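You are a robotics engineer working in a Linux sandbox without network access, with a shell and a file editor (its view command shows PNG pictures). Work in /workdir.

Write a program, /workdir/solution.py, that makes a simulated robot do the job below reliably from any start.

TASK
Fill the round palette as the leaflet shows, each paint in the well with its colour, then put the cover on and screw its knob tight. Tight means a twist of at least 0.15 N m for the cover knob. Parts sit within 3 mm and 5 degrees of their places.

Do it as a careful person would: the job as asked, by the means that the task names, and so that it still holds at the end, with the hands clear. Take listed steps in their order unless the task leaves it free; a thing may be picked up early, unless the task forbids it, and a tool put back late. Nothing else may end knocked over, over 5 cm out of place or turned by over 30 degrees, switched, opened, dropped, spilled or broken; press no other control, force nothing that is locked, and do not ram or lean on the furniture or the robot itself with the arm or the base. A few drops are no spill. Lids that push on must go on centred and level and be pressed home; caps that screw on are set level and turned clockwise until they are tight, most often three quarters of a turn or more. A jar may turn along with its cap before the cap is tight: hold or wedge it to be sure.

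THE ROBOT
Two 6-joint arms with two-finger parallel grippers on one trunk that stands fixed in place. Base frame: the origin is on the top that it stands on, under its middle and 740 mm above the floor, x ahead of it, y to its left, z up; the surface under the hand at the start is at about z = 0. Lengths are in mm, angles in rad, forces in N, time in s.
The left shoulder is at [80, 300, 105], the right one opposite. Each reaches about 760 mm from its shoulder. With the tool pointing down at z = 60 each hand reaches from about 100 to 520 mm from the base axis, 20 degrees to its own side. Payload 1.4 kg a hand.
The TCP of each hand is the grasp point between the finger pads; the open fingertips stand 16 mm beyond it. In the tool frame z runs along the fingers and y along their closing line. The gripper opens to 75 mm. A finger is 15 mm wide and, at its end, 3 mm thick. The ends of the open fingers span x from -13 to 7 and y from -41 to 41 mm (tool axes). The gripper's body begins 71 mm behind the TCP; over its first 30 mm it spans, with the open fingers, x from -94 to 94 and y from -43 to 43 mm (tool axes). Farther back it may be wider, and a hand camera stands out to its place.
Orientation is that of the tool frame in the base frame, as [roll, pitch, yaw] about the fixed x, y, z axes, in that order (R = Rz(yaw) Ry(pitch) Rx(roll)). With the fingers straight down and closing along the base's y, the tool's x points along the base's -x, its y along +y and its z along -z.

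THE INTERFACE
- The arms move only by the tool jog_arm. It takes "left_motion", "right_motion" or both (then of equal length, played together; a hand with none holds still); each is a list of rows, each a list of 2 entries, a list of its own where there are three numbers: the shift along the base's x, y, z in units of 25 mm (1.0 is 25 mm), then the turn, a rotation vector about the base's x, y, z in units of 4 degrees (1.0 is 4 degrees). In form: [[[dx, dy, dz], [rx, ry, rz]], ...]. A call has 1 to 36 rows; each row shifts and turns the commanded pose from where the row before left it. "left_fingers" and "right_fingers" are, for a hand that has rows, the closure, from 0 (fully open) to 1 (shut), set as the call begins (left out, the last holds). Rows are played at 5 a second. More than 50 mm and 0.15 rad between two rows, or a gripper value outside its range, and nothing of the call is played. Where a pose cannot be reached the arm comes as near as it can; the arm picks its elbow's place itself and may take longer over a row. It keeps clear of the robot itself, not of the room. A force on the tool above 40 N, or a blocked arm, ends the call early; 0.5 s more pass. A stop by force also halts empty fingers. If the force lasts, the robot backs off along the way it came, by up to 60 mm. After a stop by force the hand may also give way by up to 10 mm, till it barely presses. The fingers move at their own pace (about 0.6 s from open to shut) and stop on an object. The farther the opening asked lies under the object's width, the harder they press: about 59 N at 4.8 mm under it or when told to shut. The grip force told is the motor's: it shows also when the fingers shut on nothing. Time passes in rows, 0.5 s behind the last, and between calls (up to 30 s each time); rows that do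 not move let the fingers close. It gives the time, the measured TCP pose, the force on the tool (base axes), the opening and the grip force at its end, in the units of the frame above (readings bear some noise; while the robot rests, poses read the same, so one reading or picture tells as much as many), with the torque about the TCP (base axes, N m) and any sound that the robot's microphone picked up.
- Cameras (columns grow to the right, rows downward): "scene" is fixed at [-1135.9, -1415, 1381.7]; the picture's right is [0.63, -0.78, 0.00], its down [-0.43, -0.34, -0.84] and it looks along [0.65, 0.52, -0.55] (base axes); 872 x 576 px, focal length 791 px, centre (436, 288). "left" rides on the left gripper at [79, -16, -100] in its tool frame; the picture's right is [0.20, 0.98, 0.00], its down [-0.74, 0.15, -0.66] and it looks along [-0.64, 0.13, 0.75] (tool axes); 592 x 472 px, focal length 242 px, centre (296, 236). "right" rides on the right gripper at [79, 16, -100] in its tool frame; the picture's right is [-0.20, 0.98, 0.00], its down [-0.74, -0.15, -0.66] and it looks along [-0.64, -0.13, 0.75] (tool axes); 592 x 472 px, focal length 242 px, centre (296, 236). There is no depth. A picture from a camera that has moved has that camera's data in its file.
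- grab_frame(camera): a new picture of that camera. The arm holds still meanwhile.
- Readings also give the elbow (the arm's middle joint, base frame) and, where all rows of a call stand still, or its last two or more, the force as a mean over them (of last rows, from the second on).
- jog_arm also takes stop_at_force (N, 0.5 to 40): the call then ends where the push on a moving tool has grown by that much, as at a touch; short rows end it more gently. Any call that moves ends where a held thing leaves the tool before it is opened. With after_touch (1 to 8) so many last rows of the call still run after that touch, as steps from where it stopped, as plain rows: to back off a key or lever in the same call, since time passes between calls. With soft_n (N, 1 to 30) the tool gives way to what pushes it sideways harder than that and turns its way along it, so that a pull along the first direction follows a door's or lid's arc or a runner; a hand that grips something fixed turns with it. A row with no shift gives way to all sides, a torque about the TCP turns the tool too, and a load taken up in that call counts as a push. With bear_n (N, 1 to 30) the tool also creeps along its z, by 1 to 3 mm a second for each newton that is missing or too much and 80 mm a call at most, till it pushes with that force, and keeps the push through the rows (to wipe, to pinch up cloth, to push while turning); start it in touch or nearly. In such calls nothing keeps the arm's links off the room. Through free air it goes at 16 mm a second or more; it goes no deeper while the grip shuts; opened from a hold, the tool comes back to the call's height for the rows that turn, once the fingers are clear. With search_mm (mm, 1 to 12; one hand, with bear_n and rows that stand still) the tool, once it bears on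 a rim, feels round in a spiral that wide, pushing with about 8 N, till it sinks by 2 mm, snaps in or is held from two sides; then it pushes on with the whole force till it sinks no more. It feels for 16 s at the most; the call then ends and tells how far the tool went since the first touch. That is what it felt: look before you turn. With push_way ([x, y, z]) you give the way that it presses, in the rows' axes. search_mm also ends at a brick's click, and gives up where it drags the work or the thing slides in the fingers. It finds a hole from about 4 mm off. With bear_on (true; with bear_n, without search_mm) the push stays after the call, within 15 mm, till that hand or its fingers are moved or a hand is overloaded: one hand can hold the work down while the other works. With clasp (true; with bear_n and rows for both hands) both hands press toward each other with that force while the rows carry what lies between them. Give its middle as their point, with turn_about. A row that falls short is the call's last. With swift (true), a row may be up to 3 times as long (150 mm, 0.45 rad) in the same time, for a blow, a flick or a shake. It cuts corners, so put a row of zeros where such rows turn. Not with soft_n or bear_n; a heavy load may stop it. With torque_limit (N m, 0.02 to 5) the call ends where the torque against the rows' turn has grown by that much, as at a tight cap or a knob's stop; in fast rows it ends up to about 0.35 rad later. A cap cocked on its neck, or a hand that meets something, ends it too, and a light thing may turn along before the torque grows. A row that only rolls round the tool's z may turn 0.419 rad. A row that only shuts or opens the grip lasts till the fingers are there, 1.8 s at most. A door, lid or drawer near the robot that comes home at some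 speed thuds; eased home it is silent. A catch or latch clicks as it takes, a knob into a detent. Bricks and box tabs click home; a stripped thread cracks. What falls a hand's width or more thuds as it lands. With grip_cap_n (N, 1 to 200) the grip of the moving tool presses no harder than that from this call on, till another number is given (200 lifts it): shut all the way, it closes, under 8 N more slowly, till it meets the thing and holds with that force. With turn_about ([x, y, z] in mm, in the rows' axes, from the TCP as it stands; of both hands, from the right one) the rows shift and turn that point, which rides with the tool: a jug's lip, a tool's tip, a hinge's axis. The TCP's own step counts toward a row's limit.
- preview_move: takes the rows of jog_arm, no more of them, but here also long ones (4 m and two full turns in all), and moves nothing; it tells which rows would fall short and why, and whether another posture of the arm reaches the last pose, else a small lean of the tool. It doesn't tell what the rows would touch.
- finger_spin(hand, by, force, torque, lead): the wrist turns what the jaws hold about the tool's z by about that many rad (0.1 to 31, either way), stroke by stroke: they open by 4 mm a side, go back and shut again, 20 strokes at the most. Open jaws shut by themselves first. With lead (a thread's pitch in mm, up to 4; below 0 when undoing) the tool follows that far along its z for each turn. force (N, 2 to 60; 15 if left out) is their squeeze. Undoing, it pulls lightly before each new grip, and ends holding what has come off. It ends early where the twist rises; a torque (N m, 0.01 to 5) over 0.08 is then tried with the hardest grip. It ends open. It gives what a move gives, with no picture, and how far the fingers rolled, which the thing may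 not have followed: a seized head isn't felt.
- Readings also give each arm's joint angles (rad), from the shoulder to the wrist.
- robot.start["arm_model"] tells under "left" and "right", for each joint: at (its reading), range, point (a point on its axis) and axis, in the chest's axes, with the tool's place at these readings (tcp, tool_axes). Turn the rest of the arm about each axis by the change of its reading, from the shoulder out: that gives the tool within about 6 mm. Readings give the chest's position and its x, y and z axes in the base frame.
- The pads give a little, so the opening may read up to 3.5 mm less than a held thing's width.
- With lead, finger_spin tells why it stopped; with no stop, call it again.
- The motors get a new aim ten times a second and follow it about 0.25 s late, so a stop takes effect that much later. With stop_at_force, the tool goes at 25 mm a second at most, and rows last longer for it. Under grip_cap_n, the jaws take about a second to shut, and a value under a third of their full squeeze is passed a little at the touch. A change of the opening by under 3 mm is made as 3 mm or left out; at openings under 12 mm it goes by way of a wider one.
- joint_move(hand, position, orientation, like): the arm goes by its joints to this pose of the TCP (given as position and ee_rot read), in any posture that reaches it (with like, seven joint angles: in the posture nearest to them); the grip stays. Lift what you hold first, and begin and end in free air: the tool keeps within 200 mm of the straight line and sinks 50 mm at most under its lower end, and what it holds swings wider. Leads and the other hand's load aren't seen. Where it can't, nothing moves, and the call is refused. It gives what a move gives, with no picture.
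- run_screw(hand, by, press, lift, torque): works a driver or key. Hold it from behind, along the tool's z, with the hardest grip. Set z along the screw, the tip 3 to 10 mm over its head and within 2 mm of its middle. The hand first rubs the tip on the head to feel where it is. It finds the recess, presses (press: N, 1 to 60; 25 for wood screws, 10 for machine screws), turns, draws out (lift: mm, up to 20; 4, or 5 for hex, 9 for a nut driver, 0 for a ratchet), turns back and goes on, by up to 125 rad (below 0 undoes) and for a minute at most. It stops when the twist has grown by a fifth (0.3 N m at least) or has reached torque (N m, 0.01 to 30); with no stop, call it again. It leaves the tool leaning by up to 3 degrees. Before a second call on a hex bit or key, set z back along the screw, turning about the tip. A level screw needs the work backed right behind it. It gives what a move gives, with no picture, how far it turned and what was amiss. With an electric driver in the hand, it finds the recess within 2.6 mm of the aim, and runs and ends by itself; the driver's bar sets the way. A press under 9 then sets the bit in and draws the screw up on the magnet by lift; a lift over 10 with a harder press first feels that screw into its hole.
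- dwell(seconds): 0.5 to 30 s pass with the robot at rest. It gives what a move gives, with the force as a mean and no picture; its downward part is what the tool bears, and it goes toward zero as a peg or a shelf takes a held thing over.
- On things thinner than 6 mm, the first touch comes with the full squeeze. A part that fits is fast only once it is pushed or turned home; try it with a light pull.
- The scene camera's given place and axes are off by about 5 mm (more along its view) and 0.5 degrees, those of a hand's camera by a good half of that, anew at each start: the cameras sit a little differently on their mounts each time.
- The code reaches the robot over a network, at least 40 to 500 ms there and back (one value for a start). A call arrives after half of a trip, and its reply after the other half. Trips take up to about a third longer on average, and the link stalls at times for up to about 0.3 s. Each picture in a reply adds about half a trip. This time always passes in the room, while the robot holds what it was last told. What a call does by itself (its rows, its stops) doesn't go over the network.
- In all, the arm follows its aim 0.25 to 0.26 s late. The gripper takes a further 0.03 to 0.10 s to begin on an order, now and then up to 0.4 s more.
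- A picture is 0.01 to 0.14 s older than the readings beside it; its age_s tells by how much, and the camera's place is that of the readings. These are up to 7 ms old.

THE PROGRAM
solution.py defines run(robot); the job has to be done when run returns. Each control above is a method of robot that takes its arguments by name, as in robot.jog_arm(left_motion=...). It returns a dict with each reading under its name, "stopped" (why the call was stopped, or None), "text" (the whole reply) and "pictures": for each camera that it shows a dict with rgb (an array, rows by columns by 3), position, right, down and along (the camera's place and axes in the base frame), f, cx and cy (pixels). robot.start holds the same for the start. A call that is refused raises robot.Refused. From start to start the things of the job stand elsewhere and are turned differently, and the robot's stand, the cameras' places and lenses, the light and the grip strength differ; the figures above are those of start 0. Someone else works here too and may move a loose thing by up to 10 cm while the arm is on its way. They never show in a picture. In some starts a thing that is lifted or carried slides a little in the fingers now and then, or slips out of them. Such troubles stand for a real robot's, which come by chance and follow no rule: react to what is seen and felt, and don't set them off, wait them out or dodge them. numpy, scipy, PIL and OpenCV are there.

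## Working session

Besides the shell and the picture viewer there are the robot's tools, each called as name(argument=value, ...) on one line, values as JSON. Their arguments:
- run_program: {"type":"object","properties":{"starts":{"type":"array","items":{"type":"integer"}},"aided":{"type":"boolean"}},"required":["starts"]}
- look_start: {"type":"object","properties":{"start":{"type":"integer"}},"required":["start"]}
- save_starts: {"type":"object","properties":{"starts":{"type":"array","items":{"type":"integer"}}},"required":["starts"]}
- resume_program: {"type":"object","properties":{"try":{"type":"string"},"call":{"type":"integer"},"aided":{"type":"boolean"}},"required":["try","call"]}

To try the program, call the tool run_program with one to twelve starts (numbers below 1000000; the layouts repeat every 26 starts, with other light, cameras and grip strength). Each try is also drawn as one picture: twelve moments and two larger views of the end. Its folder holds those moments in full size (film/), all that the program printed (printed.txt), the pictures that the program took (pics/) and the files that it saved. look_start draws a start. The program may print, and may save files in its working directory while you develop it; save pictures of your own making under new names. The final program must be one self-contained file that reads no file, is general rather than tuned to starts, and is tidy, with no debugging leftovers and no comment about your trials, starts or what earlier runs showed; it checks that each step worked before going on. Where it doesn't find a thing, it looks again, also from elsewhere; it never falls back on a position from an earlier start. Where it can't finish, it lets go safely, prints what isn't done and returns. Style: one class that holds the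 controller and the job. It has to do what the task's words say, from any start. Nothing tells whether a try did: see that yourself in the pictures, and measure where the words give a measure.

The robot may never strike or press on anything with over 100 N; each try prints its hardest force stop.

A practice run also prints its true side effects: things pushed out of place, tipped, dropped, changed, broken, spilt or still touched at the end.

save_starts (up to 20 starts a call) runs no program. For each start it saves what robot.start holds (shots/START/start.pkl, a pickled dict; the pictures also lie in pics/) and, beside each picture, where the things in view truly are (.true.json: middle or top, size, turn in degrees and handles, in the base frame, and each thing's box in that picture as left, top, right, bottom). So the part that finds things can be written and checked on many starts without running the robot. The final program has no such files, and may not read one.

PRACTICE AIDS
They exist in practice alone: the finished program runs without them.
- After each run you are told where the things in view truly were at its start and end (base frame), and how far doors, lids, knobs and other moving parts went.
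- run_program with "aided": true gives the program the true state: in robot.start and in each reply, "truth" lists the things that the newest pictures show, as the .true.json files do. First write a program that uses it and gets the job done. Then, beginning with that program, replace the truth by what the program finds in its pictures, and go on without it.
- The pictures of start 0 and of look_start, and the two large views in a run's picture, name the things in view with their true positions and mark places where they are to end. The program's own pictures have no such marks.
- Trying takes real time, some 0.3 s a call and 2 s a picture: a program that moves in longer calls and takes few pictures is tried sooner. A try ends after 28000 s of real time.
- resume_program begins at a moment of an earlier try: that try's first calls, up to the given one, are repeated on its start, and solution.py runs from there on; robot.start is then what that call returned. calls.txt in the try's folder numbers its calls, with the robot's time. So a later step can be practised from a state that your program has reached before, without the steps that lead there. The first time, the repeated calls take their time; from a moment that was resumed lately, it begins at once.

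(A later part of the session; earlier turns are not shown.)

View /workdir/tmp/a.png

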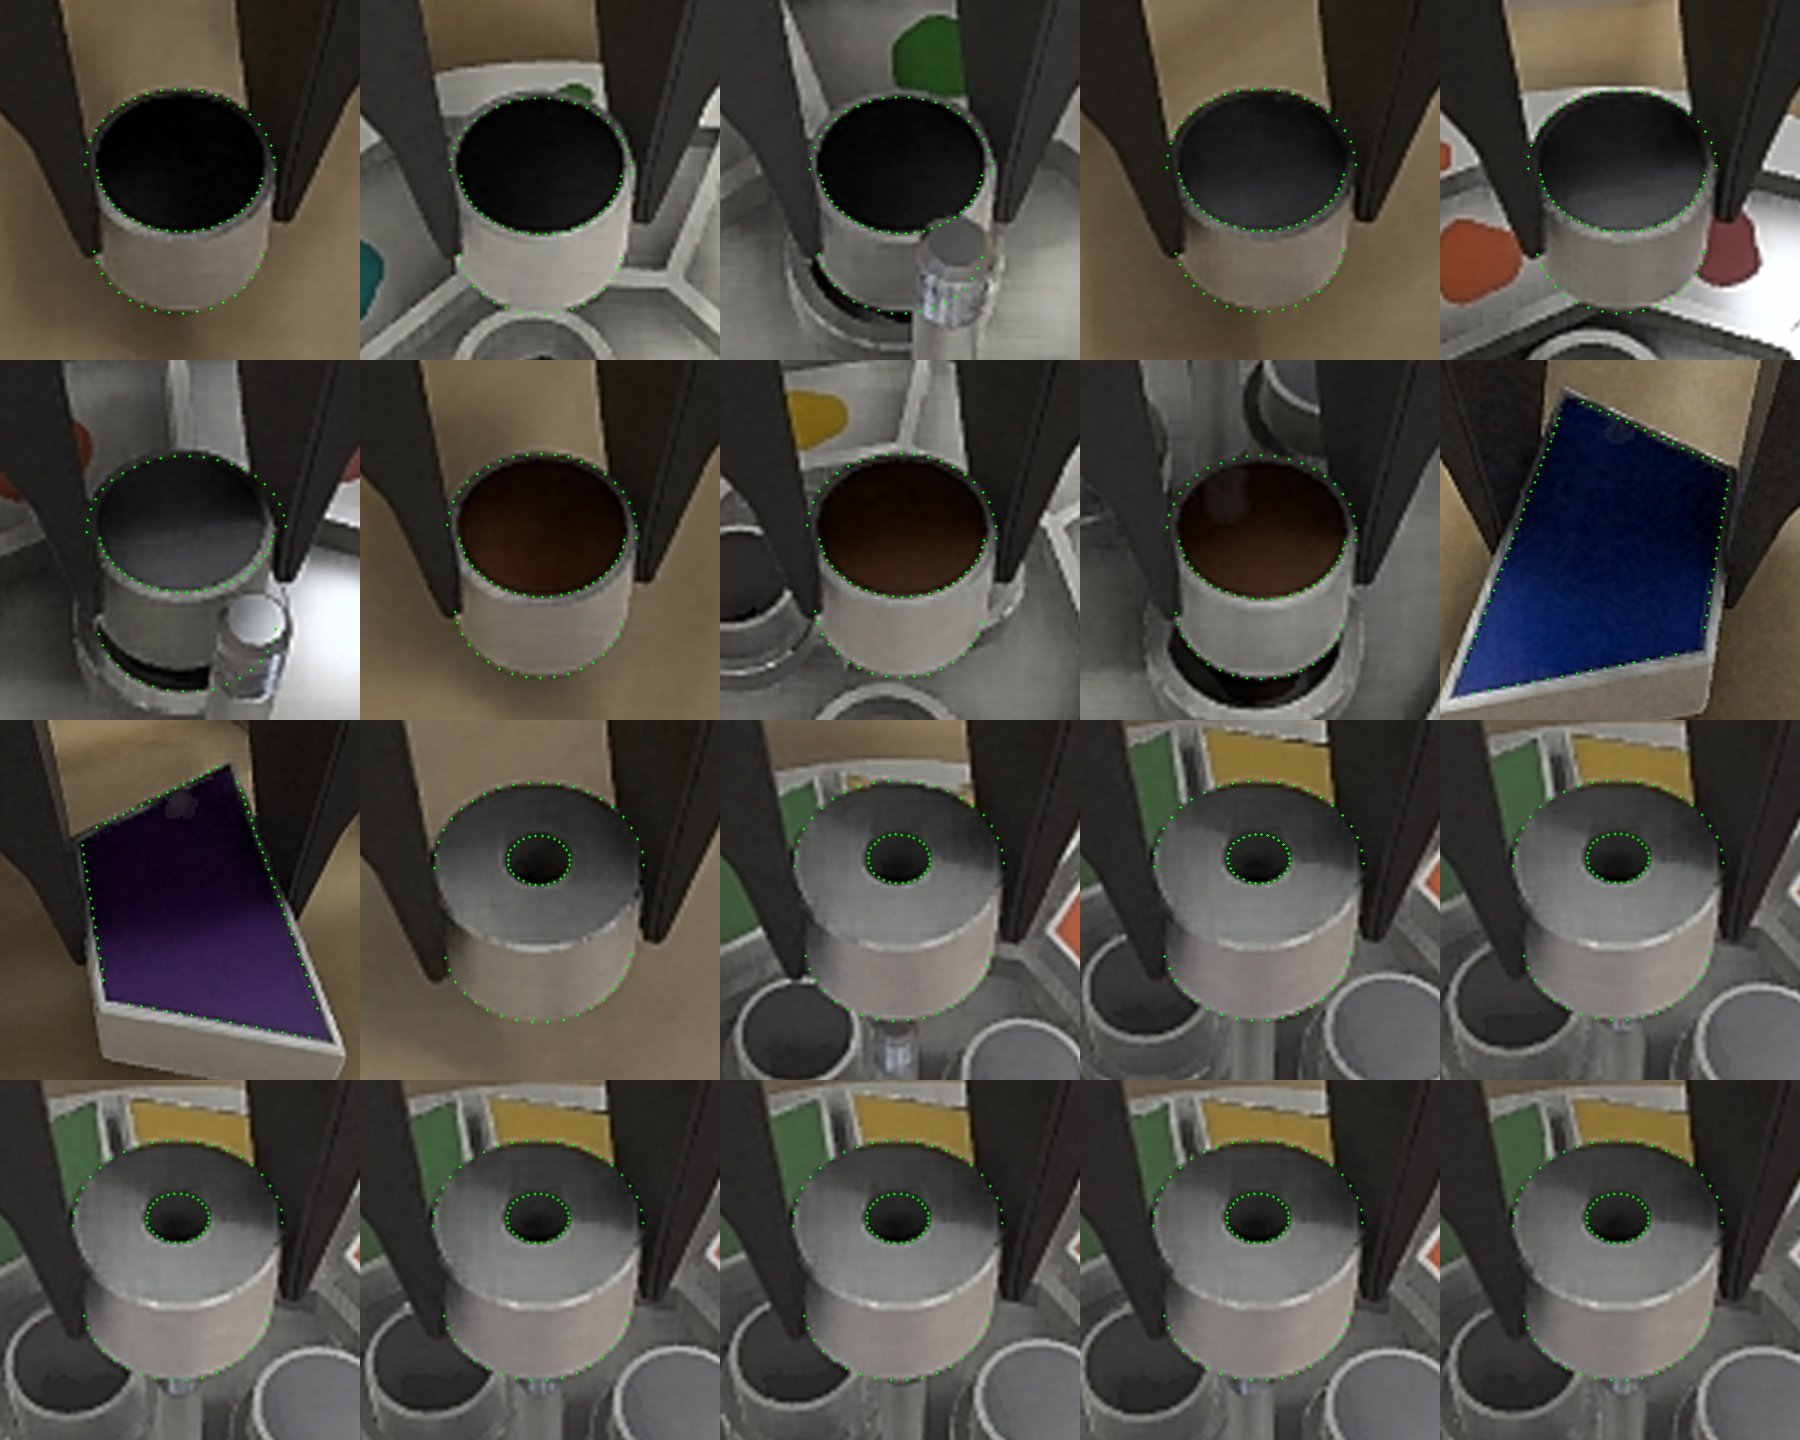

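```bash
cd /workdir && ls && wc -l src/* && cat src/a_head.py src/b_model.py
```

```text
__pycache__
build.sh
core.py
dev0.py
dev1.py
dev10.py
dev11.py
dev12.py
dev13.py
dev14.py
dev15.py
dev16.py
dev17.py
dev2.py
dev3.py
dev4.py
dev5.py
dev6.py
dev7.py
dev8.py
dev9.py
devlib.py
kin.py
mk.sh
mont.py
pics
runs
shots
solution.py
src
start0
tmp
  287 src/a_head.py
  181 src/b_model.py
  356 src/c_see.py
  102 src/d_move.py
   98 src/e_plan.py
  172 src/f_job.py
   46 src/z_dev.py
   23 src/z_exp1.py
   29 src/z_exp2.py
   13 src/z_exp3.py
 1307 total
"""Fill the colour-wheel palette, put its cover on and screw the knob tight.

Every part is found by fitting its outline to the pictures of the hand cameras.  A Kalman filter
over these fits calibrates both arms while they work.  The right hand does all the fitting and
aligns each part with its seat in one and the same picture; parts beyond its reach, or lying the
wrong way round for its wrist, are first set down on a free spot.  Lengths are in mm.
"""
import itertools
from types import SimpleNamespace

import cv2
import numpy as np
from scipy.spatial.transform import Rotation

DEG = np.pi / 180
HANDS = ("left", "right")

# The parts, in the leaflet's order, with the bearing of their seats on the palette.
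POTS = {"black": 60, "grey": 300, "brown": 180}
PANS = {"pink": 225, "red": 270, "orange": 315, "yellow": 0,
        "green": 45, "teal": 90, "blue": 135, "purple": 180}
PARTS = [*POTS, *PANS, "cover", "knob"]
THINGS = ["palette", *PARTS]

# Paints in a white-balanced picture: hue, its tolerance, least saturation, colour against white.
PAINTS = {"pink": (330, 15, 0.22, (1.0, 0.54, 0.77)), "red": (0, 9, 0.35, (0.76, 0.24, 0.24)),
          "orange": (18, 8, 0.5, (0.94, 0.44, 0.22)), "yellow": (47, 8, 0.56, (0.95, 0.78, 0.17)),
          "green": (110, 28, 0.25, (0.31, 0.62, 0.25)), "teal": (183, 20, 0.28, (0.2, 0.67, 0.69)),
          "blue": (227, 19, 0.3, (0.25, 0.36, 0.74)), "purple": (272, 22, 0.25, (0.4, 0.24, 0.58))}

# The palette.
PALETTE_RADIUS, RIM_Z, FLOOR_Z, POST_Z = 113.0, 20.8, 11.6, 70.0
WELL_RADIUS, RING_RADIUS, DAB_RADII = 74.0, 28.54, (75.2, 100.65)

# Each kind of part: height, width between the fingers, radius of its footprint.
HEIGHT = {"pan": 20.0, "pot": 20.0, "cover": 37.0, "knob": 17.0}
WIDTH = {"pan": 38.8, "pot": 27.0, "cover": 30.0, "knob": 32.0}
TIPS_ABOVE_FOOT = {"pan": 10.5, "pot": 10.5, "cover": 23.0, "knob": 5.0}
MOUTH_Z = {"pan": RIM_Z, "pot": RIM_Z, "cover": POST_Z - 16, "knob": POST_Z}
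RADIUS = {"pan": 41.0, "pot": 13.5, "cover": 111.0, "knob": 16.0, "palette": PALETTE_RADIUS}

# The arms: joint angles are counted from the posture with the upper arm up and the tool down.
UPPER_ARM, FOREARM, WRIST, SHOULDER = 264.0, np.array([245.0, 0, 60]), 74.0, 20.0
TCP_FROM_WRIST = np.array([44.0, 0, 166.3])
TOOL_DOWN = np.diag([-1.0, 1, -1, 1])
OPEN_WIDTH, TIP_Z = 75.0, 15.0
FRICTION_BAND = np.array([6, 12, 10, 9, 9, 7]) * 1e-3
JOINT_PLAY = np.array([2.5, 1, 1, 1.5, 1.8, 1.2]) * 1e-3
JOINT_LIMITS = np.array([[-2.5, -1.4, -1.4, -3.0, -1.4, -2.0], [2.5, 2.0, 1.44, -0.07, 1.4, 2.0]])
ARM_STATES = 16


def kind_of(name):
    return "pan" if name in PANS else "pot" if name in POTS else name


def frame(position=(0, 0, 0), turn=(0, 0, 0)):
    """A 4 x 4 pose from a position and a rotation vector."""
    pose = np.eye(4)
    pose[:3, :3] = cv2.Rodrigues(np.array(turn, float))[0]
    pose[:3, 3] = position
    return pose


def upright(x, y, z=0.0, yaw=0.0):
    return frame((x, y, z), (0, 0, yaw))


def inverse(pose):
    return np.linalg.inv(pose)


def carry(pose, points):
    return np.asarray(points, float) @ pose[:3, :3].T + pose[:3, 3]


def nudged(pose, step):
    """The pose turned about its own origin by step[:3] and shifted by step[3:], in outer axes."""
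    moved = frame(turn=step[:3]) @ pose
    moved[:3, 3] = pose[:3, 3] + step[3:]
    return moved


def raised(pose, height):
    return frame((0, 0, height)) @ pose


def difference(pose, origin):
    """The step that nudges origin into pose."""
    turn = Rotation.from_matrix(pose[:3, :3] @ origin[:3, :3].T).as_rotvec()
    return np.r_[turn, pose[:3, 3] - origin[:3, 3]]


def yaw_of(pose):
    return np.arctan2(pose[1, 0] - pose[0, 1], pose[0, 0] + pose[1, 1])


def lean_of(pose):
    return np.arccos(np.clip(pose[2, 2], -1, 1))


def wrapped(angle):
    return (angle + np.pi) % (2 * np.pi) - np.pi


def length(vector):
    return np.linalg.norm(vector, axis=-1)


def unit(vector):
    return vector / np.maximum(length(vector), 1e-9)[..., None]


def spokes(count):
    """Level unit vectors, evenly spread."""
    angle = np.arange(count) * 2 * np.pi / count
    return np.stack([np.cos(angle), np.sin(angle), 0 * angle], 1)


def grid(reach, step):
    """Level offsets on a square grid."""
    ticks = np.arange(-reach, reach + 1e-6, step)
    return np.stack(np.broadcast_arrays(ticks[:, None], ticks, 0.0), -1).reshape(-1, 3)


def seat_of(name):
    """Where a part belongs, in the palette's frame."""
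    if name in PANS:
        return upright(0, 0, FLOOR_Z, PANS[name] * DEG) @ upright(WELL_RADIUS, 0)
    if name in POTS:
        return upright(0, 0, FLOOR_Z, POTS[name] * DEG) @ upright(RING_RADIUS, 0)
    return upright(0, 0, RIM_Z + (HEIGHT["cover"] if name == "knob" else 0))


# An outline is an array of edge samples.  Each has four vectors: its place, the edge's
# direction, the way to its brighter side, and the side from which it shows (zero: any side).

def line(start, end, count, bright, shows=(0, 0, 0)):
    start, end = np.array(start, float), np.array(end, float)
    places = start + (end - start) * np.linspace(0.1, 0.9, count)[:, None]
    return np.stack(np.broadcast_arrays(places, unit(end - start), bright, shows), 1)


def circle(centre, radius, count, bright, shows=0):
    out = spokes(count)
    return np.stack([centre + radius * out, np.cross([0, 0, 1], out), bright * out, shows * out], 1)


def placed(pose, outline):
    moved = outline @ pose[:3, :3].T
    moved[:, 0] += pose[:3, 3]
    return moved


def trapezoid(inset, z):
    """The corners of a pan, clockwise from above, drawn in by inset."""
    def corner(x, side):
        half = (WELL_RADIUS + x) * np.tan(np.pi / 8) - (2.45 + inset) / np.cos(np.pi / 8)
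        return x, side * half, z
    x = WIDTH["pan"] / 2 - inset
    return np.array([corner(x, 1), corner(x, -1), corner(-x, -1), corner(-x, 1)])


def polygon(corners, spacing, shows=0):
    """The sides of a level clockwise polygon that is darker than what surrounds it."""
    sides = []
    for start, end in zip(corners, np.roll(corners, -1, 0)):
        out = unit(np.cross([0, 0, 1], end - start))
        sides.append(line(start, end, round(length(end - start) / spacing), out, shows * out))
    return np.concatenate(sides)


def palette_outline():
    edges = [circle([0, 0, RIM_Z], PALETTE_RADIUS, 160, -1)]
    for name in PANS:
        well = seat_of(name)
        edges.append(placed(well, polygon(trapezoid(-0.58, RIM_Z - FLOOR_Z), 5)))
        edges.append(placed(well, line((-24.1, -20, RIM_Z - FLOOR_Z), (-24.1, 20, RIM_Z - FLOOR_Z),
                                       8, (1, 0, 0))))
    for name in POTS:
        centre = np.r_[seat_of(name)[:2, 3], RIM_Z]
        edges += [circle(centre, 14.08, 20, 1), circle(centre, 17.12, 20, -1)]
    return np.concatenate(edges)


def finger_outline(side):
    """The silhouette of the end of a wide open finger, in the tool's frame."""
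    y = side * OPEN_WIDTH / 2
    return np.concatenate([
        line((7, y + side * 2.39, 13), (7, y + side * 5.24, -3), 10, (0, side, 0)),
        line((-10.39, y, 9), (-28.38, y, -16), 10, (0, -side, 0)),
        line((6, y + side * 0.5, 14.66), (6, y + side * 2, 14.66), 3, (0, 0, 1))])


OUTLINES = {
    "fingers": np.concatenate([finger_outline(-1), finger_outline(1)]),
    "palette": palette_outline(),
    "pan": np.concatenate([polygon(trapezoid(1.96, 20), 2.5, 1), polygon(trapezoid(1.96, 18.5), 2.5, -1)]),
    "pot": circle([0, 0, 20], 11.94, 60, 1),
    "cover": np.concatenate([circle([0, 0, 37], 4.35, 30, 1), circle([0, 0, 37], 14.7, 40, 0, -1),
                             circle([0, 0, 17], 14.7, 40, 0, 1)]),
    "knob": np.concatenate([circle([0, 0, 17], 4.2, 20, 1), circle([0, 0, 17], 15.7, 48, 1, -1),
                            circle([0, 0, 3], 15.7, 48, 1, 1)]),
}

# Between the fingers, the far side of a pot's paint is lost in the shade.
HELD_OUTLINES = {**OUTLINES, "pot": np.concatenate([
    circle([0, 0, 20], 11.94, 60, 1, 1), circle([0, 0, 20], 13.5, 40, 0, -1), circle([0, 0, 0], 13.5, 40, 0, 1)])}


def cylinder(radius, bottom, top):
    rim = radius * spokes(16)
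    return np.concatenate([rim + [0, 0, bottom], rim + [0, 0, top]])


# Convex hulls of what hides other things.
HULLS = {"pan": np.concatenate([trapezoid(0, 0), trapezoid(0, 20)]), "pot": cylinder(13.5, 0, 20),
         "cover": cylinder(15, 17, 37), "knob": cylinder(16, 0, 17), "palette": cylinder(4, 6, POST_Z)}

# Sections through a finger, from its tip to its root: z, the two ends in x, thickness.
FINGER = [(15, -6, 7, 2.5), (-4, -20, 8, 7), (-35, -42, 10, 21), (-58, -68, 12, 36), (-72, -94, 14, 40)]


def gripper_hulls(width):
    """Convex pieces of the gripper with its fingers width apart, in the tool's frame."""
    hulls = [np.array(list(itertools.product((-94, 2), (-50, 50), (-62, -100))), float)]
    for side in (-1, 1):
        rings = [[(x, side * (width / 2 + y), z) for x in (back, front) for y in (0, thick)]
                 for z, back, front, thick in FINGER]
        hulls += [np.array(low + high, float) for low, high in zip(rings, rings[1:])]
    return hulls


def clearing_z(name):
    """How high a part's foot has to be to come over its seat."""
    return 43.0 if name in PANS else POST_Z + 10


def hold_of(name, turn, tilt=0.0, sway=0.0):
    """The tool's pose in the frame of a part that it grips."""
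    tips = TIPS_ABOVE_FOOT[kind_of(name)] if tilt == sway == 0 or name == "cover" else 7.5
    return upright(0, 0, tips, turn) @ TOOL_DOWN @ frame(turn=(sway, tilt, 0)) @ frame((0, 0, -TIP_Z))


def gap_to(name, pose, points):
    """How far points lie outside the footprint of a thing."""
    local = carry(inverse(pose), points)[..., :2]
    if name in PANS:
        return length(np.maximum(np.abs(local) - np.abs(trapezoid(0, 0)[0, :2]), 0))
    return length(local) - RADIUS[kind_of(name)]


def project(view, points):
    """Pixels of points in the base frame; those behind the camera land outside the picture."""
    local = (points - view.pose[:3, 3]) @ view.pose[:3, :3]
    return view.focal * local[..., :2] / np.maximum(local[..., 2:], 5.0) + view.centre


def cast(view, pixels, z):
    """Where the rays through these pixels meet the level z."""
    flat = (np.asarray(pixels, float) - view.centre) / view.focal
    rays = np.concatenate([flat, np.ones_like(flat[..., :1])], -1) @ view.pose[:3, :3].T
    return view.pose[:3, 3] + rays * (z - view.pose[2, 3]) / np.minimum(rays[..., 2:], -0.05)


def sample(image, pixels):
    """Nearest values of an image at pixels; zero outside it."""
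    column, row = np.moveaxis(np.floor(np.clip(pixels, -1, 9999)).astype(int), -1, 0)
    inside = (column >= 0) & (row >= 0) & (column < image.shape[1]) & (row < image.shape[0])
    values = image[np.where(inside, row, 0), np.where(inside, column, 0)]
    values[~inside] = 0
    return values


def paint_mask(hsv, colour):
    hue, tolerance, saturation, _ = PAINTS[colour]
    off = np.abs((hsv[..., 0] - hue + 180) % 360 - 180)
    return (off < tolerance) & (hsv[..., 1] > saturation) & (hsv[..., 2] > 25)


def wood_mask(hsv):
    return (np.abs(hsv[..., 0] - 37) < 12) & (np.abs(hsv[..., 1] - 0.37) < 0.2) & (hsv[..., 2] > 25)


class Failure(Exception):
    """A step did not work out."""


class PaletteJob:
    """The controller of both arms, and the job that they do."""

    def __init__(self, robot):
        self.robot = robot
        self.readings = robot.start
        self.arms = {hand: self.new_arm(hand) for hand in HANDS}
        self.state = np.zeros(2 * ARM_STATES + 3 * len(THINGS))
        self.covariance = np.eye(len(self.state))
        self.known = {}         # name: its last seen pose in the base frame
        self.seated = {}        # name: its pose in the palette's frame
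        for hand in HANDS:
            self.arms[hand].aim = self.read_joints(hand)
            self.init_calibration(hand)

    # ------------------------------------------------------------ kinematics and calibration

    def new_arm(self, hand):
        picture = self.readings["pictures"][hand]
        camera = frame(picture["position"])
        camera[:3, :3] = Rotation.from_matrix(
            np.stack([picture[axis] for axis in ("right", "down", "along")], 1)).as_matrix()
        foot = self.readings["arm_model"][hand]["point"][0]
        first = ARM_STATES * HANDS.index(hand)
        return SimpleNamespace(
            base=np.array([foot[0], foot[1], 0]) + self.readings["chest position"],
            mount=inverse(self.read_tool(hand)) @ camera, states=slice(first, first + ARM_STATES),
            aim=None, held=None, grip=None, greys=[], levels=[])

    def read_tool(self, hand):
        turn = Rotation.from_euler("xyz", self.readings[hand + "_ee_rot"]).as_rotvec()
        return frame(self.readings[hand + "_position"], turn)

    def read_joints(self, hand):
        q = self.readings[hand + "_joint angles"]
        side = 1 if hand == "right" else -1
        joints = np.array([side * q[0], q[1], q[3] - np.pi / 2, q[4] - np.pi / 2,
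                           side * (np.pi / 2 - q[5]), -side * q[6]])
        from_pose = self.solve(hand, self.read_tool(hand))
        if from_pose is None or np.abs(from_pose - joints).max() > 0.01:
            return joints
        return (joints + from_pose) / 2

    def chain(self, hand, joints):
        """The nominal tool pose at these joint angles, and a point and the axis of each joint."""
        offsets = [self.arms[hand].base, (SHOULDER, 0, 0), (0, 0, UPPER_ARM), FOREARM,
                   (0, 0, -WRIST), (0, 0, 0)]
        pose, points, axes = np.eye(4), [], []
        for offset, index, angle in zip(offsets, (2, 1, 1, 1, 0, 2), joints):
            pose = pose @ frame(offset, np.eye(3)[index] * angle)
            points.append(pose[:3, 3])
            axes.append(pose[:3, index])
        return pose @ TOOL_DOWN @ frame(TCP_FROM_WRIST), np.array(points), np.array(axes)

    def posture_of(self, hand, tool):
        """The swing, radius and height of the wrist, and its pitch, sway and roll."""
        wrist = carry(tool, -TCP_FROM_WRIST) - self.arms[hand].base
        swing = np.arctan2(wrist[1], wrist[0])
        turn = upright(0, 0, 0, -swing) @ tool @ TOOL_DOWN
        return np.array([swing, length(wrist[:2]), wrist[2], np.arctan2(turn[0, 2], turn[2, 2]),
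                         -np.arcsin(turn[1, 2]), np.arctan2(turn[1, 0], turn[1, 1])])

    def tool_of(self, hand, posture):
        swing, radius, height, pitch, sway, roll = posture
        return (upright(*self.arms[hand].base, swing) @ frame((radius, 0, height), (0, pitch, 0))
                @ frame(turn=(sway, 0, 0)) @ upright(0, 0, 0, roll) @ TOOL_DOWN @ frame(TCP_FROM_WRIST))

    def solve(self, hand, tool):
        """The nominal joint angles for a tool pose, or None if it is too far away."""
        swing, radius, height, pitch, sway, roll = self.posture_of(hand, tool)
        x, z = radius - SHOULDER + WRIST * np.sin(pitch), height + WRIST * np.cos(pitch)
        span, forearm = np.hypot(x, z), length(FOREARM)
        if not 60 < span < UPPER_ARM + forearm - 1:
            return None
        shoulder = np.arctan2(x, z) - np.arccos(
            (UPPER_ARM ** 2 + span ** 2 - forearm ** 2) / (2 * UPPER_ARM * span))
        elbow = np.arccos((span ** 2 - UPPER_ARM ** 2 - forearm ** 2) / (2 * UPPER_ARM * forearm))
        elbow -= np.arctan2(FOREARM[0], FOREARM[2])
        return np.array([swing, shoulder, elbow, pitch - shoulder - elbow, sway, roll])

    def loads(self, hand, joints):
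        """Roughly, the torque of the arm's own weight on each joint, in N m."""
        tool, points, axes = self.chain(hand, joints)
        centres = np.array([points[1:3].mean(0), points[2:4].mean(0), points[4] + 50 * tool[:3, 2]])
        weights = np.array([0.012, 0.010, 0.013])
        beyond = np.arange(6)[:, None] <= [1, 2, 5]
        torques = np.cross(centres - points[:, None], [0, 0, -1.0]) * (weights * beyond)[..., None]
        return (torques.sum(1) * axes).sum(1)

    def joint_errors(self, hand, joints):
        """How far the true joint angles lie from those read: offsets, and sag under load."""
        values = self.state[self.arms[hand].states]
        return values[:6] + np.r_[0, values[6:10], 0] * self.loads(hand, joints)

    def tool_pose(self, hand):
        """Where the tool truly is, as far as the calibration tells."""
        joints = self.read_joints(hand)
        return self.chain(hand, joints + self.joint_errors(hand, joints))[0]

    def joints_for(self, hand, tool, margin=0.0):
        """The joint readings at which the tool truly has this pose; None if it is out of reach."""
        joints = self.solve(hand, tool)
        if joints is None:
            return None
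        joints = joints - self.joint_errors(hand, joints)
        inside = (joints > JOINT_LIMITS[0] + margin) & (joints < JOINT_LIMITS[1] - margin)
        return joints if inside.all() else None

    def mount_of(self, hand):
        arm = self.arms[hand]
        return nudged(arm.mount, self.state[arm.states][10:])

    def sensitivity(self, hand, joints, point):
        """How a thing seen at point turns and shifts with each of the arm's calibration values."""
        tool, points, axes = self.chain(hand, joints)
        camera = (tool @ self.arms[hand].mount)[:3, 3]
        by_joint = np.hstack([axes, np.cross(axes, point - points)])
        by_sag = (by_joint * self.loads(hand, joints)[:, None])[1:5]
        own = tool[:3, :3].T
        return np.vstack([by_joint, by_sag, np.hstack([own, np.cross(own, point - camera)]),
                          np.hstack([0 * own, own])]).T

    def init_calibration(self, hand):
        """The joints may read some degrees wrong, but so that the TCP is only some mm off."""
        states = self.arms[hand].states
        self.state[states][6:10] = [0.0008, 0.002, 0.009, 0.009]
        spread = np.r_[np.array([1, 1.5, 2, 3.5, 2, 3.5]) * DEG, 0.0008, 0.002, 0.004, 0.006,
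                       [0.2 * DEG] * 3, [3.0] * 3]
        self.covariance[states, states] = np.diag(spread ** 2)
        joints = self.read_joints(hand)
        rows = np.zeros((3, len(self.state)))
        rows[:, states.start:states.start + 6] = self.sensitivity(
            hand, joints, self.read_tool(hand)[:3, 3])[3:, :6]
        self.learn(rows, np.zeros(3), np.eye(3) * 4.0 ** 2)

    def learn(self, rows, residual, noise):
        """One Kalman update."""
        spread = rows @ self.covariance @ rows.T + noise
        gain = np.linalg.solve(spread, rows @ self.covariance).T
        self.state += gain @ residual
        self.covariance -= gain @ spread @ gain.T
        self.covariance = (self.covariance + self.covariance.T) / 2

    @staticmethod
    def states_of(name):
        first = 2 * ARM_STATES + 3 * THINGS.index(name)
        return slice(first, first + 3)

    def reset_place(self, name, pose):
        """Take a thing to lie roughly at pose, wherever it was before."""
        states = self.states_of(name)
        self.state[states] = [yaw_of(pose), pose[0, 3], pose[1, 3]]
        self.covariance[states, :] = self.covariance[:, states] = 0
        self.covariance[states, states] = np.diag([0.5, 30.0, 30.0]) ** 2

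    def absorb(self, view, name, fit):
        """Learn from the sight of a thing.  Gives its pose, or None if it isn't flat on the table."""
        states, arm = self.states_of(name), self.arms[view.hand]
        by_arm = self.sensitivity(view.hand, view.joints, fit.pose[:3, 3])
        rows = np.zeros((6, len(self.state)))
        rows[:, arm.states] = -by_arm
        rows[2:5, states] = np.eye(3)
        play = by_arm[:, :6] * JOINT_PLAY
        noise = fit.covariance + play @ play.T
        self.covariance[states, states] += np.diag([0.001, 0.1, 0.1]) ** 2
        for fresh in (name not in self.known, True):
            if fresh:
                self.reset_place(name, fit.pose)
            yaw, x, y = self.state[states]
            if kind_of(name) not in ("pan", "palette"):
                yaw = yaw_of(fit.pose)
            residual = difference(fit.pose, upright(x, y, 0, yaw))
            pull = np.linalg.solve(rows @ self.covariance @ rows.T + noise, residual)
            if residual @ pull < 30:
                self.learn(rows, residual, noise)
                before = view.pose
                self.pose_view(view)
                return view.pose @ inverse(before) @ nudged(fit.pose, -fit.covariance @ pull)
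        return fit.pose if abs(fit.pose[2, 3]) < 5 and lean_of(fit.pose) < 4 * DEG else None
```

```bash
cd /workdir && cat src/c_see.py
```

```text
    # ------------------------------------------------------------ seeing

    def look(self, hand):
        """A new picture of a hand's camera, ready for fitting."""
        return self.new_view(hand, self.robot.grab_frame(camera=hand)["pictures"][hand])

    def new_view(self, hand, picture):
        rgb = np.asarray(picture["rgb"], np.float32)
        view = SimpleNamespace(
            hand=hand, joints=self.read_joints(hand), focal=picture["f"], channels={},
            centre=np.array([picture["cx"], picture["cy"]]), width=self.readings[hand + "_grip_width"])
        self.pose_view(view)
        view.clear = self.unhidden(view, np.ones(rgb.shape[:2], np.uint8),
                                   [carry(view.tool, hull) for hull in gripper_hulls(view.width)])
        arm = self.arms[hand]
        body = [(x, y, z) for x, z in ((-14, -105), (-14, -115), (-6, -80)) for y in range(-15, 16)]
        pixels = np.minimum(project(view, carry(view.tool, body)), np.array(rgb.shape[1::-1]) - 6)
        arm.greys.append(sample(cv2.blur(rgb, (9, 9)), pixels).mean(0))
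        arm.levels.append(np.median(rgb[view.clear > 0, 1]))
        grey = np.sum(arm.greys, 0)
        view.rgb = rgb * (grey[1] / grey * 100 / np.median(arm.levels)).astype(np.float32)
        view.hsv = cv2.cvtColor(cv2.GaussianBlur(view.rgb, (0, 0), 1.0), cv2.COLOR_RGB2HSV)
        return view

    def pose_view(self, view):
        view.tool = self.chain(view.hand, view.joints + self.joint_errors(view.hand, view.joints))[0]
        view.pose = view.tool @ self.mount_of(view.hand)

    @staticmethod
    def unhidden(view, clear, hulls):
        """A copy of the mask clear without what lies behind these hulls, or at the border."""
        clear = clear.copy()
        for hull in hulls:
            if ((hull - view.pose[:3, 3]) @ view.pose[:3, 2]).min() > 5:
                corners = cv2.convexHull(np.round(project(view, hull)).astype(np.int32))
                cv2.fillConvexPoly(clear, corners, 0)
                cv2.polylines(clear, [corners], True, 0, 5)
        cv2.rectangle(clear, (0, 0), (clear.shape[1] - 1, clear.shape[0] - 1), 0, 7)
        return clear

    @staticmethod
    def channel(view, name):
        """The grey picture in which a thing's outline shows best, and its blurred gradient."""
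        key = name if name in PANS else "dark" if name in ("knob", "fingers") else "white"
        if key not in view.channels:
            if key in PANS:
                tint = np.array(PAINTS[key][3], np.float32)
                image = view.rgb @ unit(tint.mean() - tint).astype(np.float32)
            else:
                image = 2 * view.rgb.mean(2) if key == "dark" else view.rgb[..., 1:].mean(2)
            soft = cv2.GaussianBlur(image, (0, 0), 1.1)
            gradient = np.stack(np.gradient(soft)[::-1], -1)
            view.channels[key] = cv2.GaussianBlur(image, (0, 0), 0.6), gradient
        return view.channels[key]

    def edge_pixels(self, view, name, edges, shifts=np.zeros(3)):
        """Pixels of placed edges, their normals towards the bright side, and which of them show."""
        places = edges[:, 0] + shifts
        pixels = project(view, places)
        along = unit(project(view, places + 0.2 * edges[:, 1]) - pixels)
        normals = np.stack([-along[..., 1], along[..., 0]], -1)
        bright = project(view, places + 0.2 * edges[:, 2]) - pixels
        bright += 1e-6 * sample(self.channel(view, name)[1], pixels)
        normals *= np.sign((bright * normals).sum(-1, keepdims=True))
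        return pixels, normals, ((view.pose[:3, 3] - places) * edges[:, 3]).sum(-1) >= 0

    def match(self, view, name, outline, pose, shifts, clear):
        """For each shift of pose, how well the outline lies on edges of the picture (0 to 1)."""
        edges = placed(pose, outline[::1 + len(outline) // 70])
        pixels, normals, shows = self.edge_pixels(view, name, edges, shifts[:, None])
        shows &= sample(clear, pixels) > 0
        gradient = sample(self.channel(view, name)[1], pixels)
        strength = (gradient * normals).sum(-1) / (length(gradient) + 2.0)
        return (strength * shows).sum(1) / (shows.sum(1) + 0.15 * len(edges))

    def best_match(self, view, name, outline, poses, shifts, clear):
        scores = np.array([self.match(view, name, outline, pose, shifts, clear) for pose in poses])
        which, shift = np.unravel_index(scores.argmax(), scores.shape)
        return frame(shifts[shift]) @ poses[which]

    @staticmethod
    def find_edges(image, pixels, normals, reach, least):
        """How far along each normal the steepest rise lies, and whether it is at least so steep."""
        steps = np.arange(-reach - 1, reach + 1.01, 0.25)
        spots = pixels[:, None] + normals[:, None] * steps[:, None] - 0.5
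        along = (normals[:, ::-1] * [-1, 1])[:, None]
        profile = sum(cv2.remap(image, (spots + side * along).astype(np.float32), None, cv2.INTER_CUBIC,
                                borderMode=cv2.BORDER_REPLICATE) for side in (-1, 0, 1)) / 3
        rise = profile[:, 4:] - profile[:, :-4]
        peak = rise[:, 1:-1].argmax(1) + 1
        before, top, after = (rise[np.arange(len(peak)), peak + i] for i in (-1, 0, 1))
        offsets = steps[peak + 2] + 0.125 * np.clip(
            (before - after) / np.minimum(before - 2 * top + after, -1e-6), -2, 2)
        return offsets, (top > least) & (np.abs(offsets) < reach)

    def fit(self, view, name, outline, pose, prior, clear, reaches=(4, 3, 2, 1.5, 1.5)):
        """Fit an outline to the picture, starting from pose.  prior is a pose and its covariance."""
        image, stiffness = self.channel(view, name)[0], np.linalg.inv(prior[1])
        for reach in reaches:
            edges = placed(pose, outline)
            pixels, normals, shows = self.edge_pixels(view, name, edges)
            used = shows & (sample(clear, pixels) > 0)
            if used.sum() < 12:
                return None
            places, pixels, normals = edges[used, 0], pixels[used], normals[used]
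            offsets, sharp = self.find_edges(image, pixels, normals, reach,
                                             0.8 + 0.02 * sample(view.hsv[..., 2], pixels))
            by_shift = np.stack([((project(view, places + 0.05 * axis) - pixels) * normals).sum(1)
                                 for axis in np.eye(3)], 1) / 0.05
            rows = np.hstack([np.cross(places - pose[:3, 3], by_shift), by_shift])
            step, errors = np.zeros(6), offsets
            for scale in np.array([0.7, 0.4, 0.25, 0.25]) * reach:
                weights = sharp / (1 + (errors / scale) ** 2) ** 2 / 0.4 ** 2
                information = rows.T @ (rows * weights[:, None]) + stiffness
                step = np.linalg.solve(information, rows.T @ (weights * offsets)
                                       + stiffness @ difference(prior[0], pose))
                errors = offsets - rows @ step
            pose = nudged(pose, step)
        ray = np.r_[0, 0, 0, pose[:3, 3] - view.pose[:3, 3]] * (0.001 if name == "palette" else 0.006)
        tilt = 0.001 if name == "palette" else 0.006
        covariance = 2 * np.linalg.inv(information) + np.outer(ray, ray) + np.diag([tilt, tilt, 0.001, 0.1, 0.1, 0.1]) ** 2
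        return SimpleNamespace(pose=pose, covariance=covariance, count=used.sum(),
                               shown=used.sum() / shows.sum(),
                               quality=(sharp & (np.abs(errors) < 0.7)).mean())

    def table_prior(self, view, pose):
        """What is known beforehand of a thing that stands level near pose."""
        states = self.arms[view.hand].states
        by_arm = self.sensitivity(view.hand, view.joints, pose[:3, 3])
        doubt = by_arm @ self.covariance[states, states] @ by_arm.T
        return pose, 2 * doubt + np.diag([0.025, 0.025, 0.3, 10, 10, 2.5]) ** 2

    def see_fingers(self, view):
        """Learn from the sight of the wide open fingers how the camera sits on the hand."""
        outline, everywhere = OUTLINES["fingers"], np.ones_like(view.clear)
        shifts = np.concatenate([grid(8, 1) + [0, 0, depth] for depth in (-4, 0, 4)]) @ view.pose[:3, :3].T
        guess = self.best_match(view, "fingers", outline, [view.tool], shifts, everywhere)
        prior = view.tool, np.diag([0.002] * 3 + [4] * 3) ** 2
        fit = self.fit(view, "fingers", outline, guess, prior, everywhere, (3, 2, 1.5))
        if fit and fit.quality > 0.8:
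            states = self.arms[view.hand].states
            rows = np.zeros((3, len(self.state)))
            rows[:, states.start + 10:states.stop] = -self.sensitivity(
                view.hand, view.joints, view.tool[:3, 3])[3:, 10:]
            self.learn(rows, (fit.pose - view.tool)[:3, 3], fit.covariance[3:, 3:] + np.eye(3) * 0.3 ** 2)

    def palette_mask(self, view, palette, names):
        """Where the palette is hidden neither by the named parts nor by the hand and its load."""
        arm = self.arms[view.hand]
        hulls = [carry(palette, HULLS["palette"])]
        hulls += [carry(palette @ self.seated[name], HULLS[kind_of(name)]) for name in names]
        if arm.held:
            hulls.append(carry(view.tool @ arm.grip, HULLS[kind_of(arm.held)]))
        return self.unhidden(view, view.clear, hulls)

    def palette_guess(self, view):
        """The palette's pose from its dabs of colour, or None."""
        dabs, pixels, spots = [], [], []
        for colour, bearing in PANS.items():
            _, _, stats, centres = cv2.connectedComponentsWithStats(
                paint_mask(view.hsv, colour).astype(np.uint8) & view.clear)
            for size, pixel in zip(stats[1:, 4], centres[1:] + 0.5):
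                spot, right, below = cast(view, pixel + [[0, 0], [1, 0], [0, 1]], RIM_Z)
                area = size * length(np.cross(right - spot, below - spot))
                if size < 8 or area < 30 or area > (2500 if colour in self.seated else 550):
                    continue
                radius, z = (DAB_RADII[1], RIM_Z) if area < 130 else (DAB_RADII[0], FLOOR_Z)
                if area >= 130 and colour in self.seated:
                    z += HEIGHT["pan"]
                dabs.append([radius * np.cos(bearing * DEG), radius * np.sin(bearing * DEG), z])
                pixels.append(pixel)
                spots.append(cast(view, pixel, z))
        dabs, pixels, spots = np.array(dabs), np.array(pixels), np.array(spots)
        pose, agreed = None, np.zeros(len(dabs), bool)
        for i, j in itertools.combinations(range(len(dabs)), 2):
            model, seen = (dabs[i] - dabs[j])[:2], (spots[i] - spots[j])[:2]
            if length(model) > 50 and abs(length(seen) / length(model) - 1) < 0.12:
                turn = upright(0, 0, 0, np.arctan2(seen[1], seen[0]) - np.arctan2(model[1], model[0]))
                guess = frame((spots[i] - carry(turn, dabs[i])) * [1, 1, 0]) @ turn
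                near = length(carry(guess, dabs) - spots) < 9
                if near.sum() > max(agreed.sum(), 3):
                    pose, agreed = guess, near
        if pose is None:
            return None
        start, doubt = self.table_prior(view, pose)
        for scale in (8, 4, 2, 1.5, 1.5):
            now = project(view, carry(pose, dabs[agreed]))
            rows = np.stack([(project(view, carry(nudged(pose, 1e-3 * axis), dabs[agreed])) - now).ravel()
                             for axis in np.eye(6)], 1) / 1e-3
            errors = pixels[agreed] - now
            weights = np.repeat(1 / (1 + (length(errors) / scale) ** 2), 2)
            stiffness = np.linalg.inv(doubt)
            pose = nudged(pose, np.linalg.solve(
                rows.T @ (rows * weights[:, None]) + stiffness,
                rows.T @ (weights * errors.ravel()) + stiffness @ difference(start, pose)))
        return pose

    def see_palette(self, view):
        """The palette's pose in this view, or None."""
        outline, fits = OUTLINES["palette"], []
        for guess in (self.palette_guess(view), self.known.get("palette")):
            if guess is None:
                continue
            clear = self.palette_mask(view, guess, self.seated)
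            guess = self.best_match(view, "palette", outline, [guess], grid(4.5, 1.5), clear)
            level = upright(*guess[:2, 3], 0, yaw_of(guess))
            fit = self.fit(view, "palette", outline, guess, self.table_prior(view, level), clear)
            if fit and fit.count > 60 and fit.quality > 0.55:
                fits.append(fit)
                if fit.quality > 0.7:
                    break
        if not fits:
            return None
        fit = max(fits, key=lambda found: found.quality)
        pose = self.absorb(view, "palette", fit)
        if pose is not None:
            yaw, x, y = self.state[self.states_of("palette")]
            self.known["palette"] = upright(x, y, 0, yaw)
        self.last_fit = fit
        return pose

    def guesses(self, view, name):
        """Poses on the table at which the picture may show a part, the likeliest first."""
        kind, top = kind_of(name), HEIGHT[kind_of(name)]
        outline, found = OUTLINES[kind], []
        if kind == "pan":
            _, _, stats, centres = cv2.connectedComponentsWithStats(
                paint_mask(view.hsv, name).astype(np.uint8) & view.clear)
            for size, pixel in zip(stats[1:, 4], centres[1:] + 0.5):
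                spot, right, below = cast(view, pixel + [[0, 0], [1, 0], [0, 1]], top)
                area = size * length(np.cross(right - spot, below - spot))
                if size > 100 and 600 < area < 3200 and length(spot - view.pose[:3, 3]) < 430:
                    poses = [upright(*spot[:2], 0, yaw) for yaw in np.arange(0, 360, 6) * DEG]
                    found.append(self.best_match(view, name, outline, poses,
                                                 grid(6 if area > 1400 else 12, 2), view.clear))
            return found
        shifts = grid(330, 1.5) + view.tool[:3, 3] * [1, 1, 0]
        pixels = project(view, shifts + [0, 0, top])
        hsv = sample(view.hsv, pixels)
        dark = hsv[:, 2] < {"pot": 150, "cover": 85, "knob": 60}[kind]
        shifts = shifts[dark & ~wood_mask(hsv) & (sample(view.clear, pixels) > 0)]
        scores = self.match(view, name, outline[::2], np.eye(4), shifts, view.clear)
        while len(found) < 6 and len(scores) and scores.max() > 0.2:
            best = shifts[scores.argmax()]
            found.append(frame(best))
            scores[length(shifts - best) < 12] = 0
        return found

    def looks_like(self, view, name, pose):
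        """Whether the colours at this pose are those of the named part."""
        kind = kind_of(name)

        def colours(points):
            pixels = project(view, carry(pose, points + [0, 0, HEIGHT[kind]]))
            return sample(view.hsv, pixels[sample(view.clear, pixels) > 0])

        inside = colours(np.concatenate([radius * spokes(16) for radius in (6.5, 8, 9.5)]))
        if len(inside) < 10:
            return False
        _, saturation, value = np.median(inside, 0)
        if kind == "pan":
            return paint_mask(colours(grid(14, 2)), name).mean() > 0.4
        if kind == "knob":
            return value < 75 and saturation < 0.3
        if kind == "cover":
            return value > 65 and saturation < 0.2 and colours(spokes(8) * 2)[:, 2].sum() < 8 * 0.7 * value
        pixels = project(view, carry(pose, 12.7 * spokes(32) + [0, 0, HEIGHT[kind]]))
        white = np.percentile(sample(view.rgb, pixels)[:, 1], 70)
        shade = np.percentile(inside[:, 2], 20) / max(white, 1)
        self.last_colour = (saturation, shade)
        if saturation > 0.2:
            return name == "brown" and abs((np.median(inside[:, 0]) - 12 + 180) % 360 - 180) < 15
        return name == "black" and shade < 0.4 or name == "grey" and 0.4 < shade < 0.9

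    def on_wood(self, view, name, pose):
        """Whether there is bare table round a part, as there is not round its print on the leaflet."""
        reach = 41 if name in PANS else 16
        pixels = project(view, carry(pose, np.concatenate([(reach + gap) * spokes(32) for gap in (8, 22)])))
        hsv = sample(view.hsv, pixels[sample(view.clear, pixels) > 0])
        return wood_mask(hsv).sum() > 0.35 * len(hsv) + 2

    def see_part(self, view, name, search=True):
        """The pose of a part that stands on the table, or None.  Without search, only near its place."""
        outline = OUTLINES[kind_of(name)]

        def starts():
            if name in self.known:
                yield self.best_match(view, name, outline, [self.known[name]], grid(14, 1), view.clear)
            if search:
                yield from self.guesses(view, name)

        for guess in starts():
            fit = self.fit(view, name, outline, guess, self.table_prior(view, guess), view.clear)
            if not fit or fit.shown < 0.55 or fit.quality < 0.7 or not self.looks_like(view, name, fit.pose):
                continue
            expected = name in self.known and length((fit.pose - self.known[name])[:2, 3]) < 20
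            pose = self.absorb(view, name, fit) if expected or self.on_wood(view, name, fit.pose) else None
            if pose is not None:
                self.known[name] = upright(*pose[:2, 3], 0, yaw_of(pose))
                self.last_fit = fit
                return pose
        return None

    def see_all(self, view, sought=()):
        """Bring the known places up to date, and search the whole picture for the things sought."""
        self.see_palette(view)
        loads = [arm.held for arm in self.arms.values()]
        for name in PARTS:
            if name not in self.seated and name not in loads:
                self.see_part(view, name, name in sought or name in PANS)

    def see_load(self, view):
        """Find how the held part lies in the fingers.  Tells whether it was seen there."""
        arm = self.arms[view.hand]
        name, outline, expected = arm.held, HELD_OUTLINES[kind_of(arm.held)], view.tool @ arm.grip
        axes, clear = np.kron(np.eye(2), view.tool[:3, :3]), view.clear
        if name in POTS and expected[2, 3] < POST_Z - 30 and "palette" in self.known:
            post = cylinder(5, expected[2, 3] + HEIGHT["pot"], POST_Z)
            clear = self.unhidden(view, clear, [carry(self.known["palette"], post)])

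        def fitted(guess, spread):
            prior = expected, axes @ np.diag(spread) ** 2 @ axes.T
            return self.fit(view, name, outline, guess, prior, clear, (2.5, 2, 1.5, 1.5))

        fit = fitted(expected, [0.005, 0.004, 0.03, 1.5, 0.7, 0.1])
        if not fit or fit.quality < 0.7 or length((fit.pose - expected)[:3, 3]) > 1.8:
            turns = itertools.product((-10, -5, 0, 5, 10) if name in PANS else (0,), range(-30, 31, 5))
            poses = [nudged(expected, axes @ [sway * DEG, tilt * DEG, 0, 0, 0, 0]) for sway, tilt in turns]
            shifts = grid(12, 1)[:, [0, 2, 1]] @ view.tool[:3, :3].T
            slid = fitted(self.best_match(view, name, outline, poses, shifts, clear),
                          [0.05, 0.1, 0.03, 4, 0.7, 3])
            if slid and (not fit or slid.quality > fit.quality + 0.1 or slid.quality > 0.7 <= fit.quality):
                fit = slid
                self.slid = True
        self.last_fit = fit
        if not fit or fit.quality < 0.5:
            return False
        arm.grip = inverse(view.tool) @ fit.pose
        return True

    def see_seated(self, view, name):
        """Whether a part sits in its seat, level and right down."""
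        palette = self.see_palette(view)
        if palette is None:
            return False
        seat = palette @ seat_of(name)
        prior = seat, np.diag([0.03, 0.03, 0.03, 1.5, 1.5, 1.5]) ** 2
        clear = self.palette_mask(view, palette, []) if name in POTS else view.clear
        fit = self.fit(view, name, OUTLINES[kind_of(name)], seat, prior, clear)
        self.last_fit = fit
        if not fit or fit.quality < (0.5 if name == "cover" else 0.7):
            return False
        error = difference(fit.pose, seat)
        self.last_error = error
        return length(error[3:]) < 2.5 and length(error[:2]) < 3 * DEG
```

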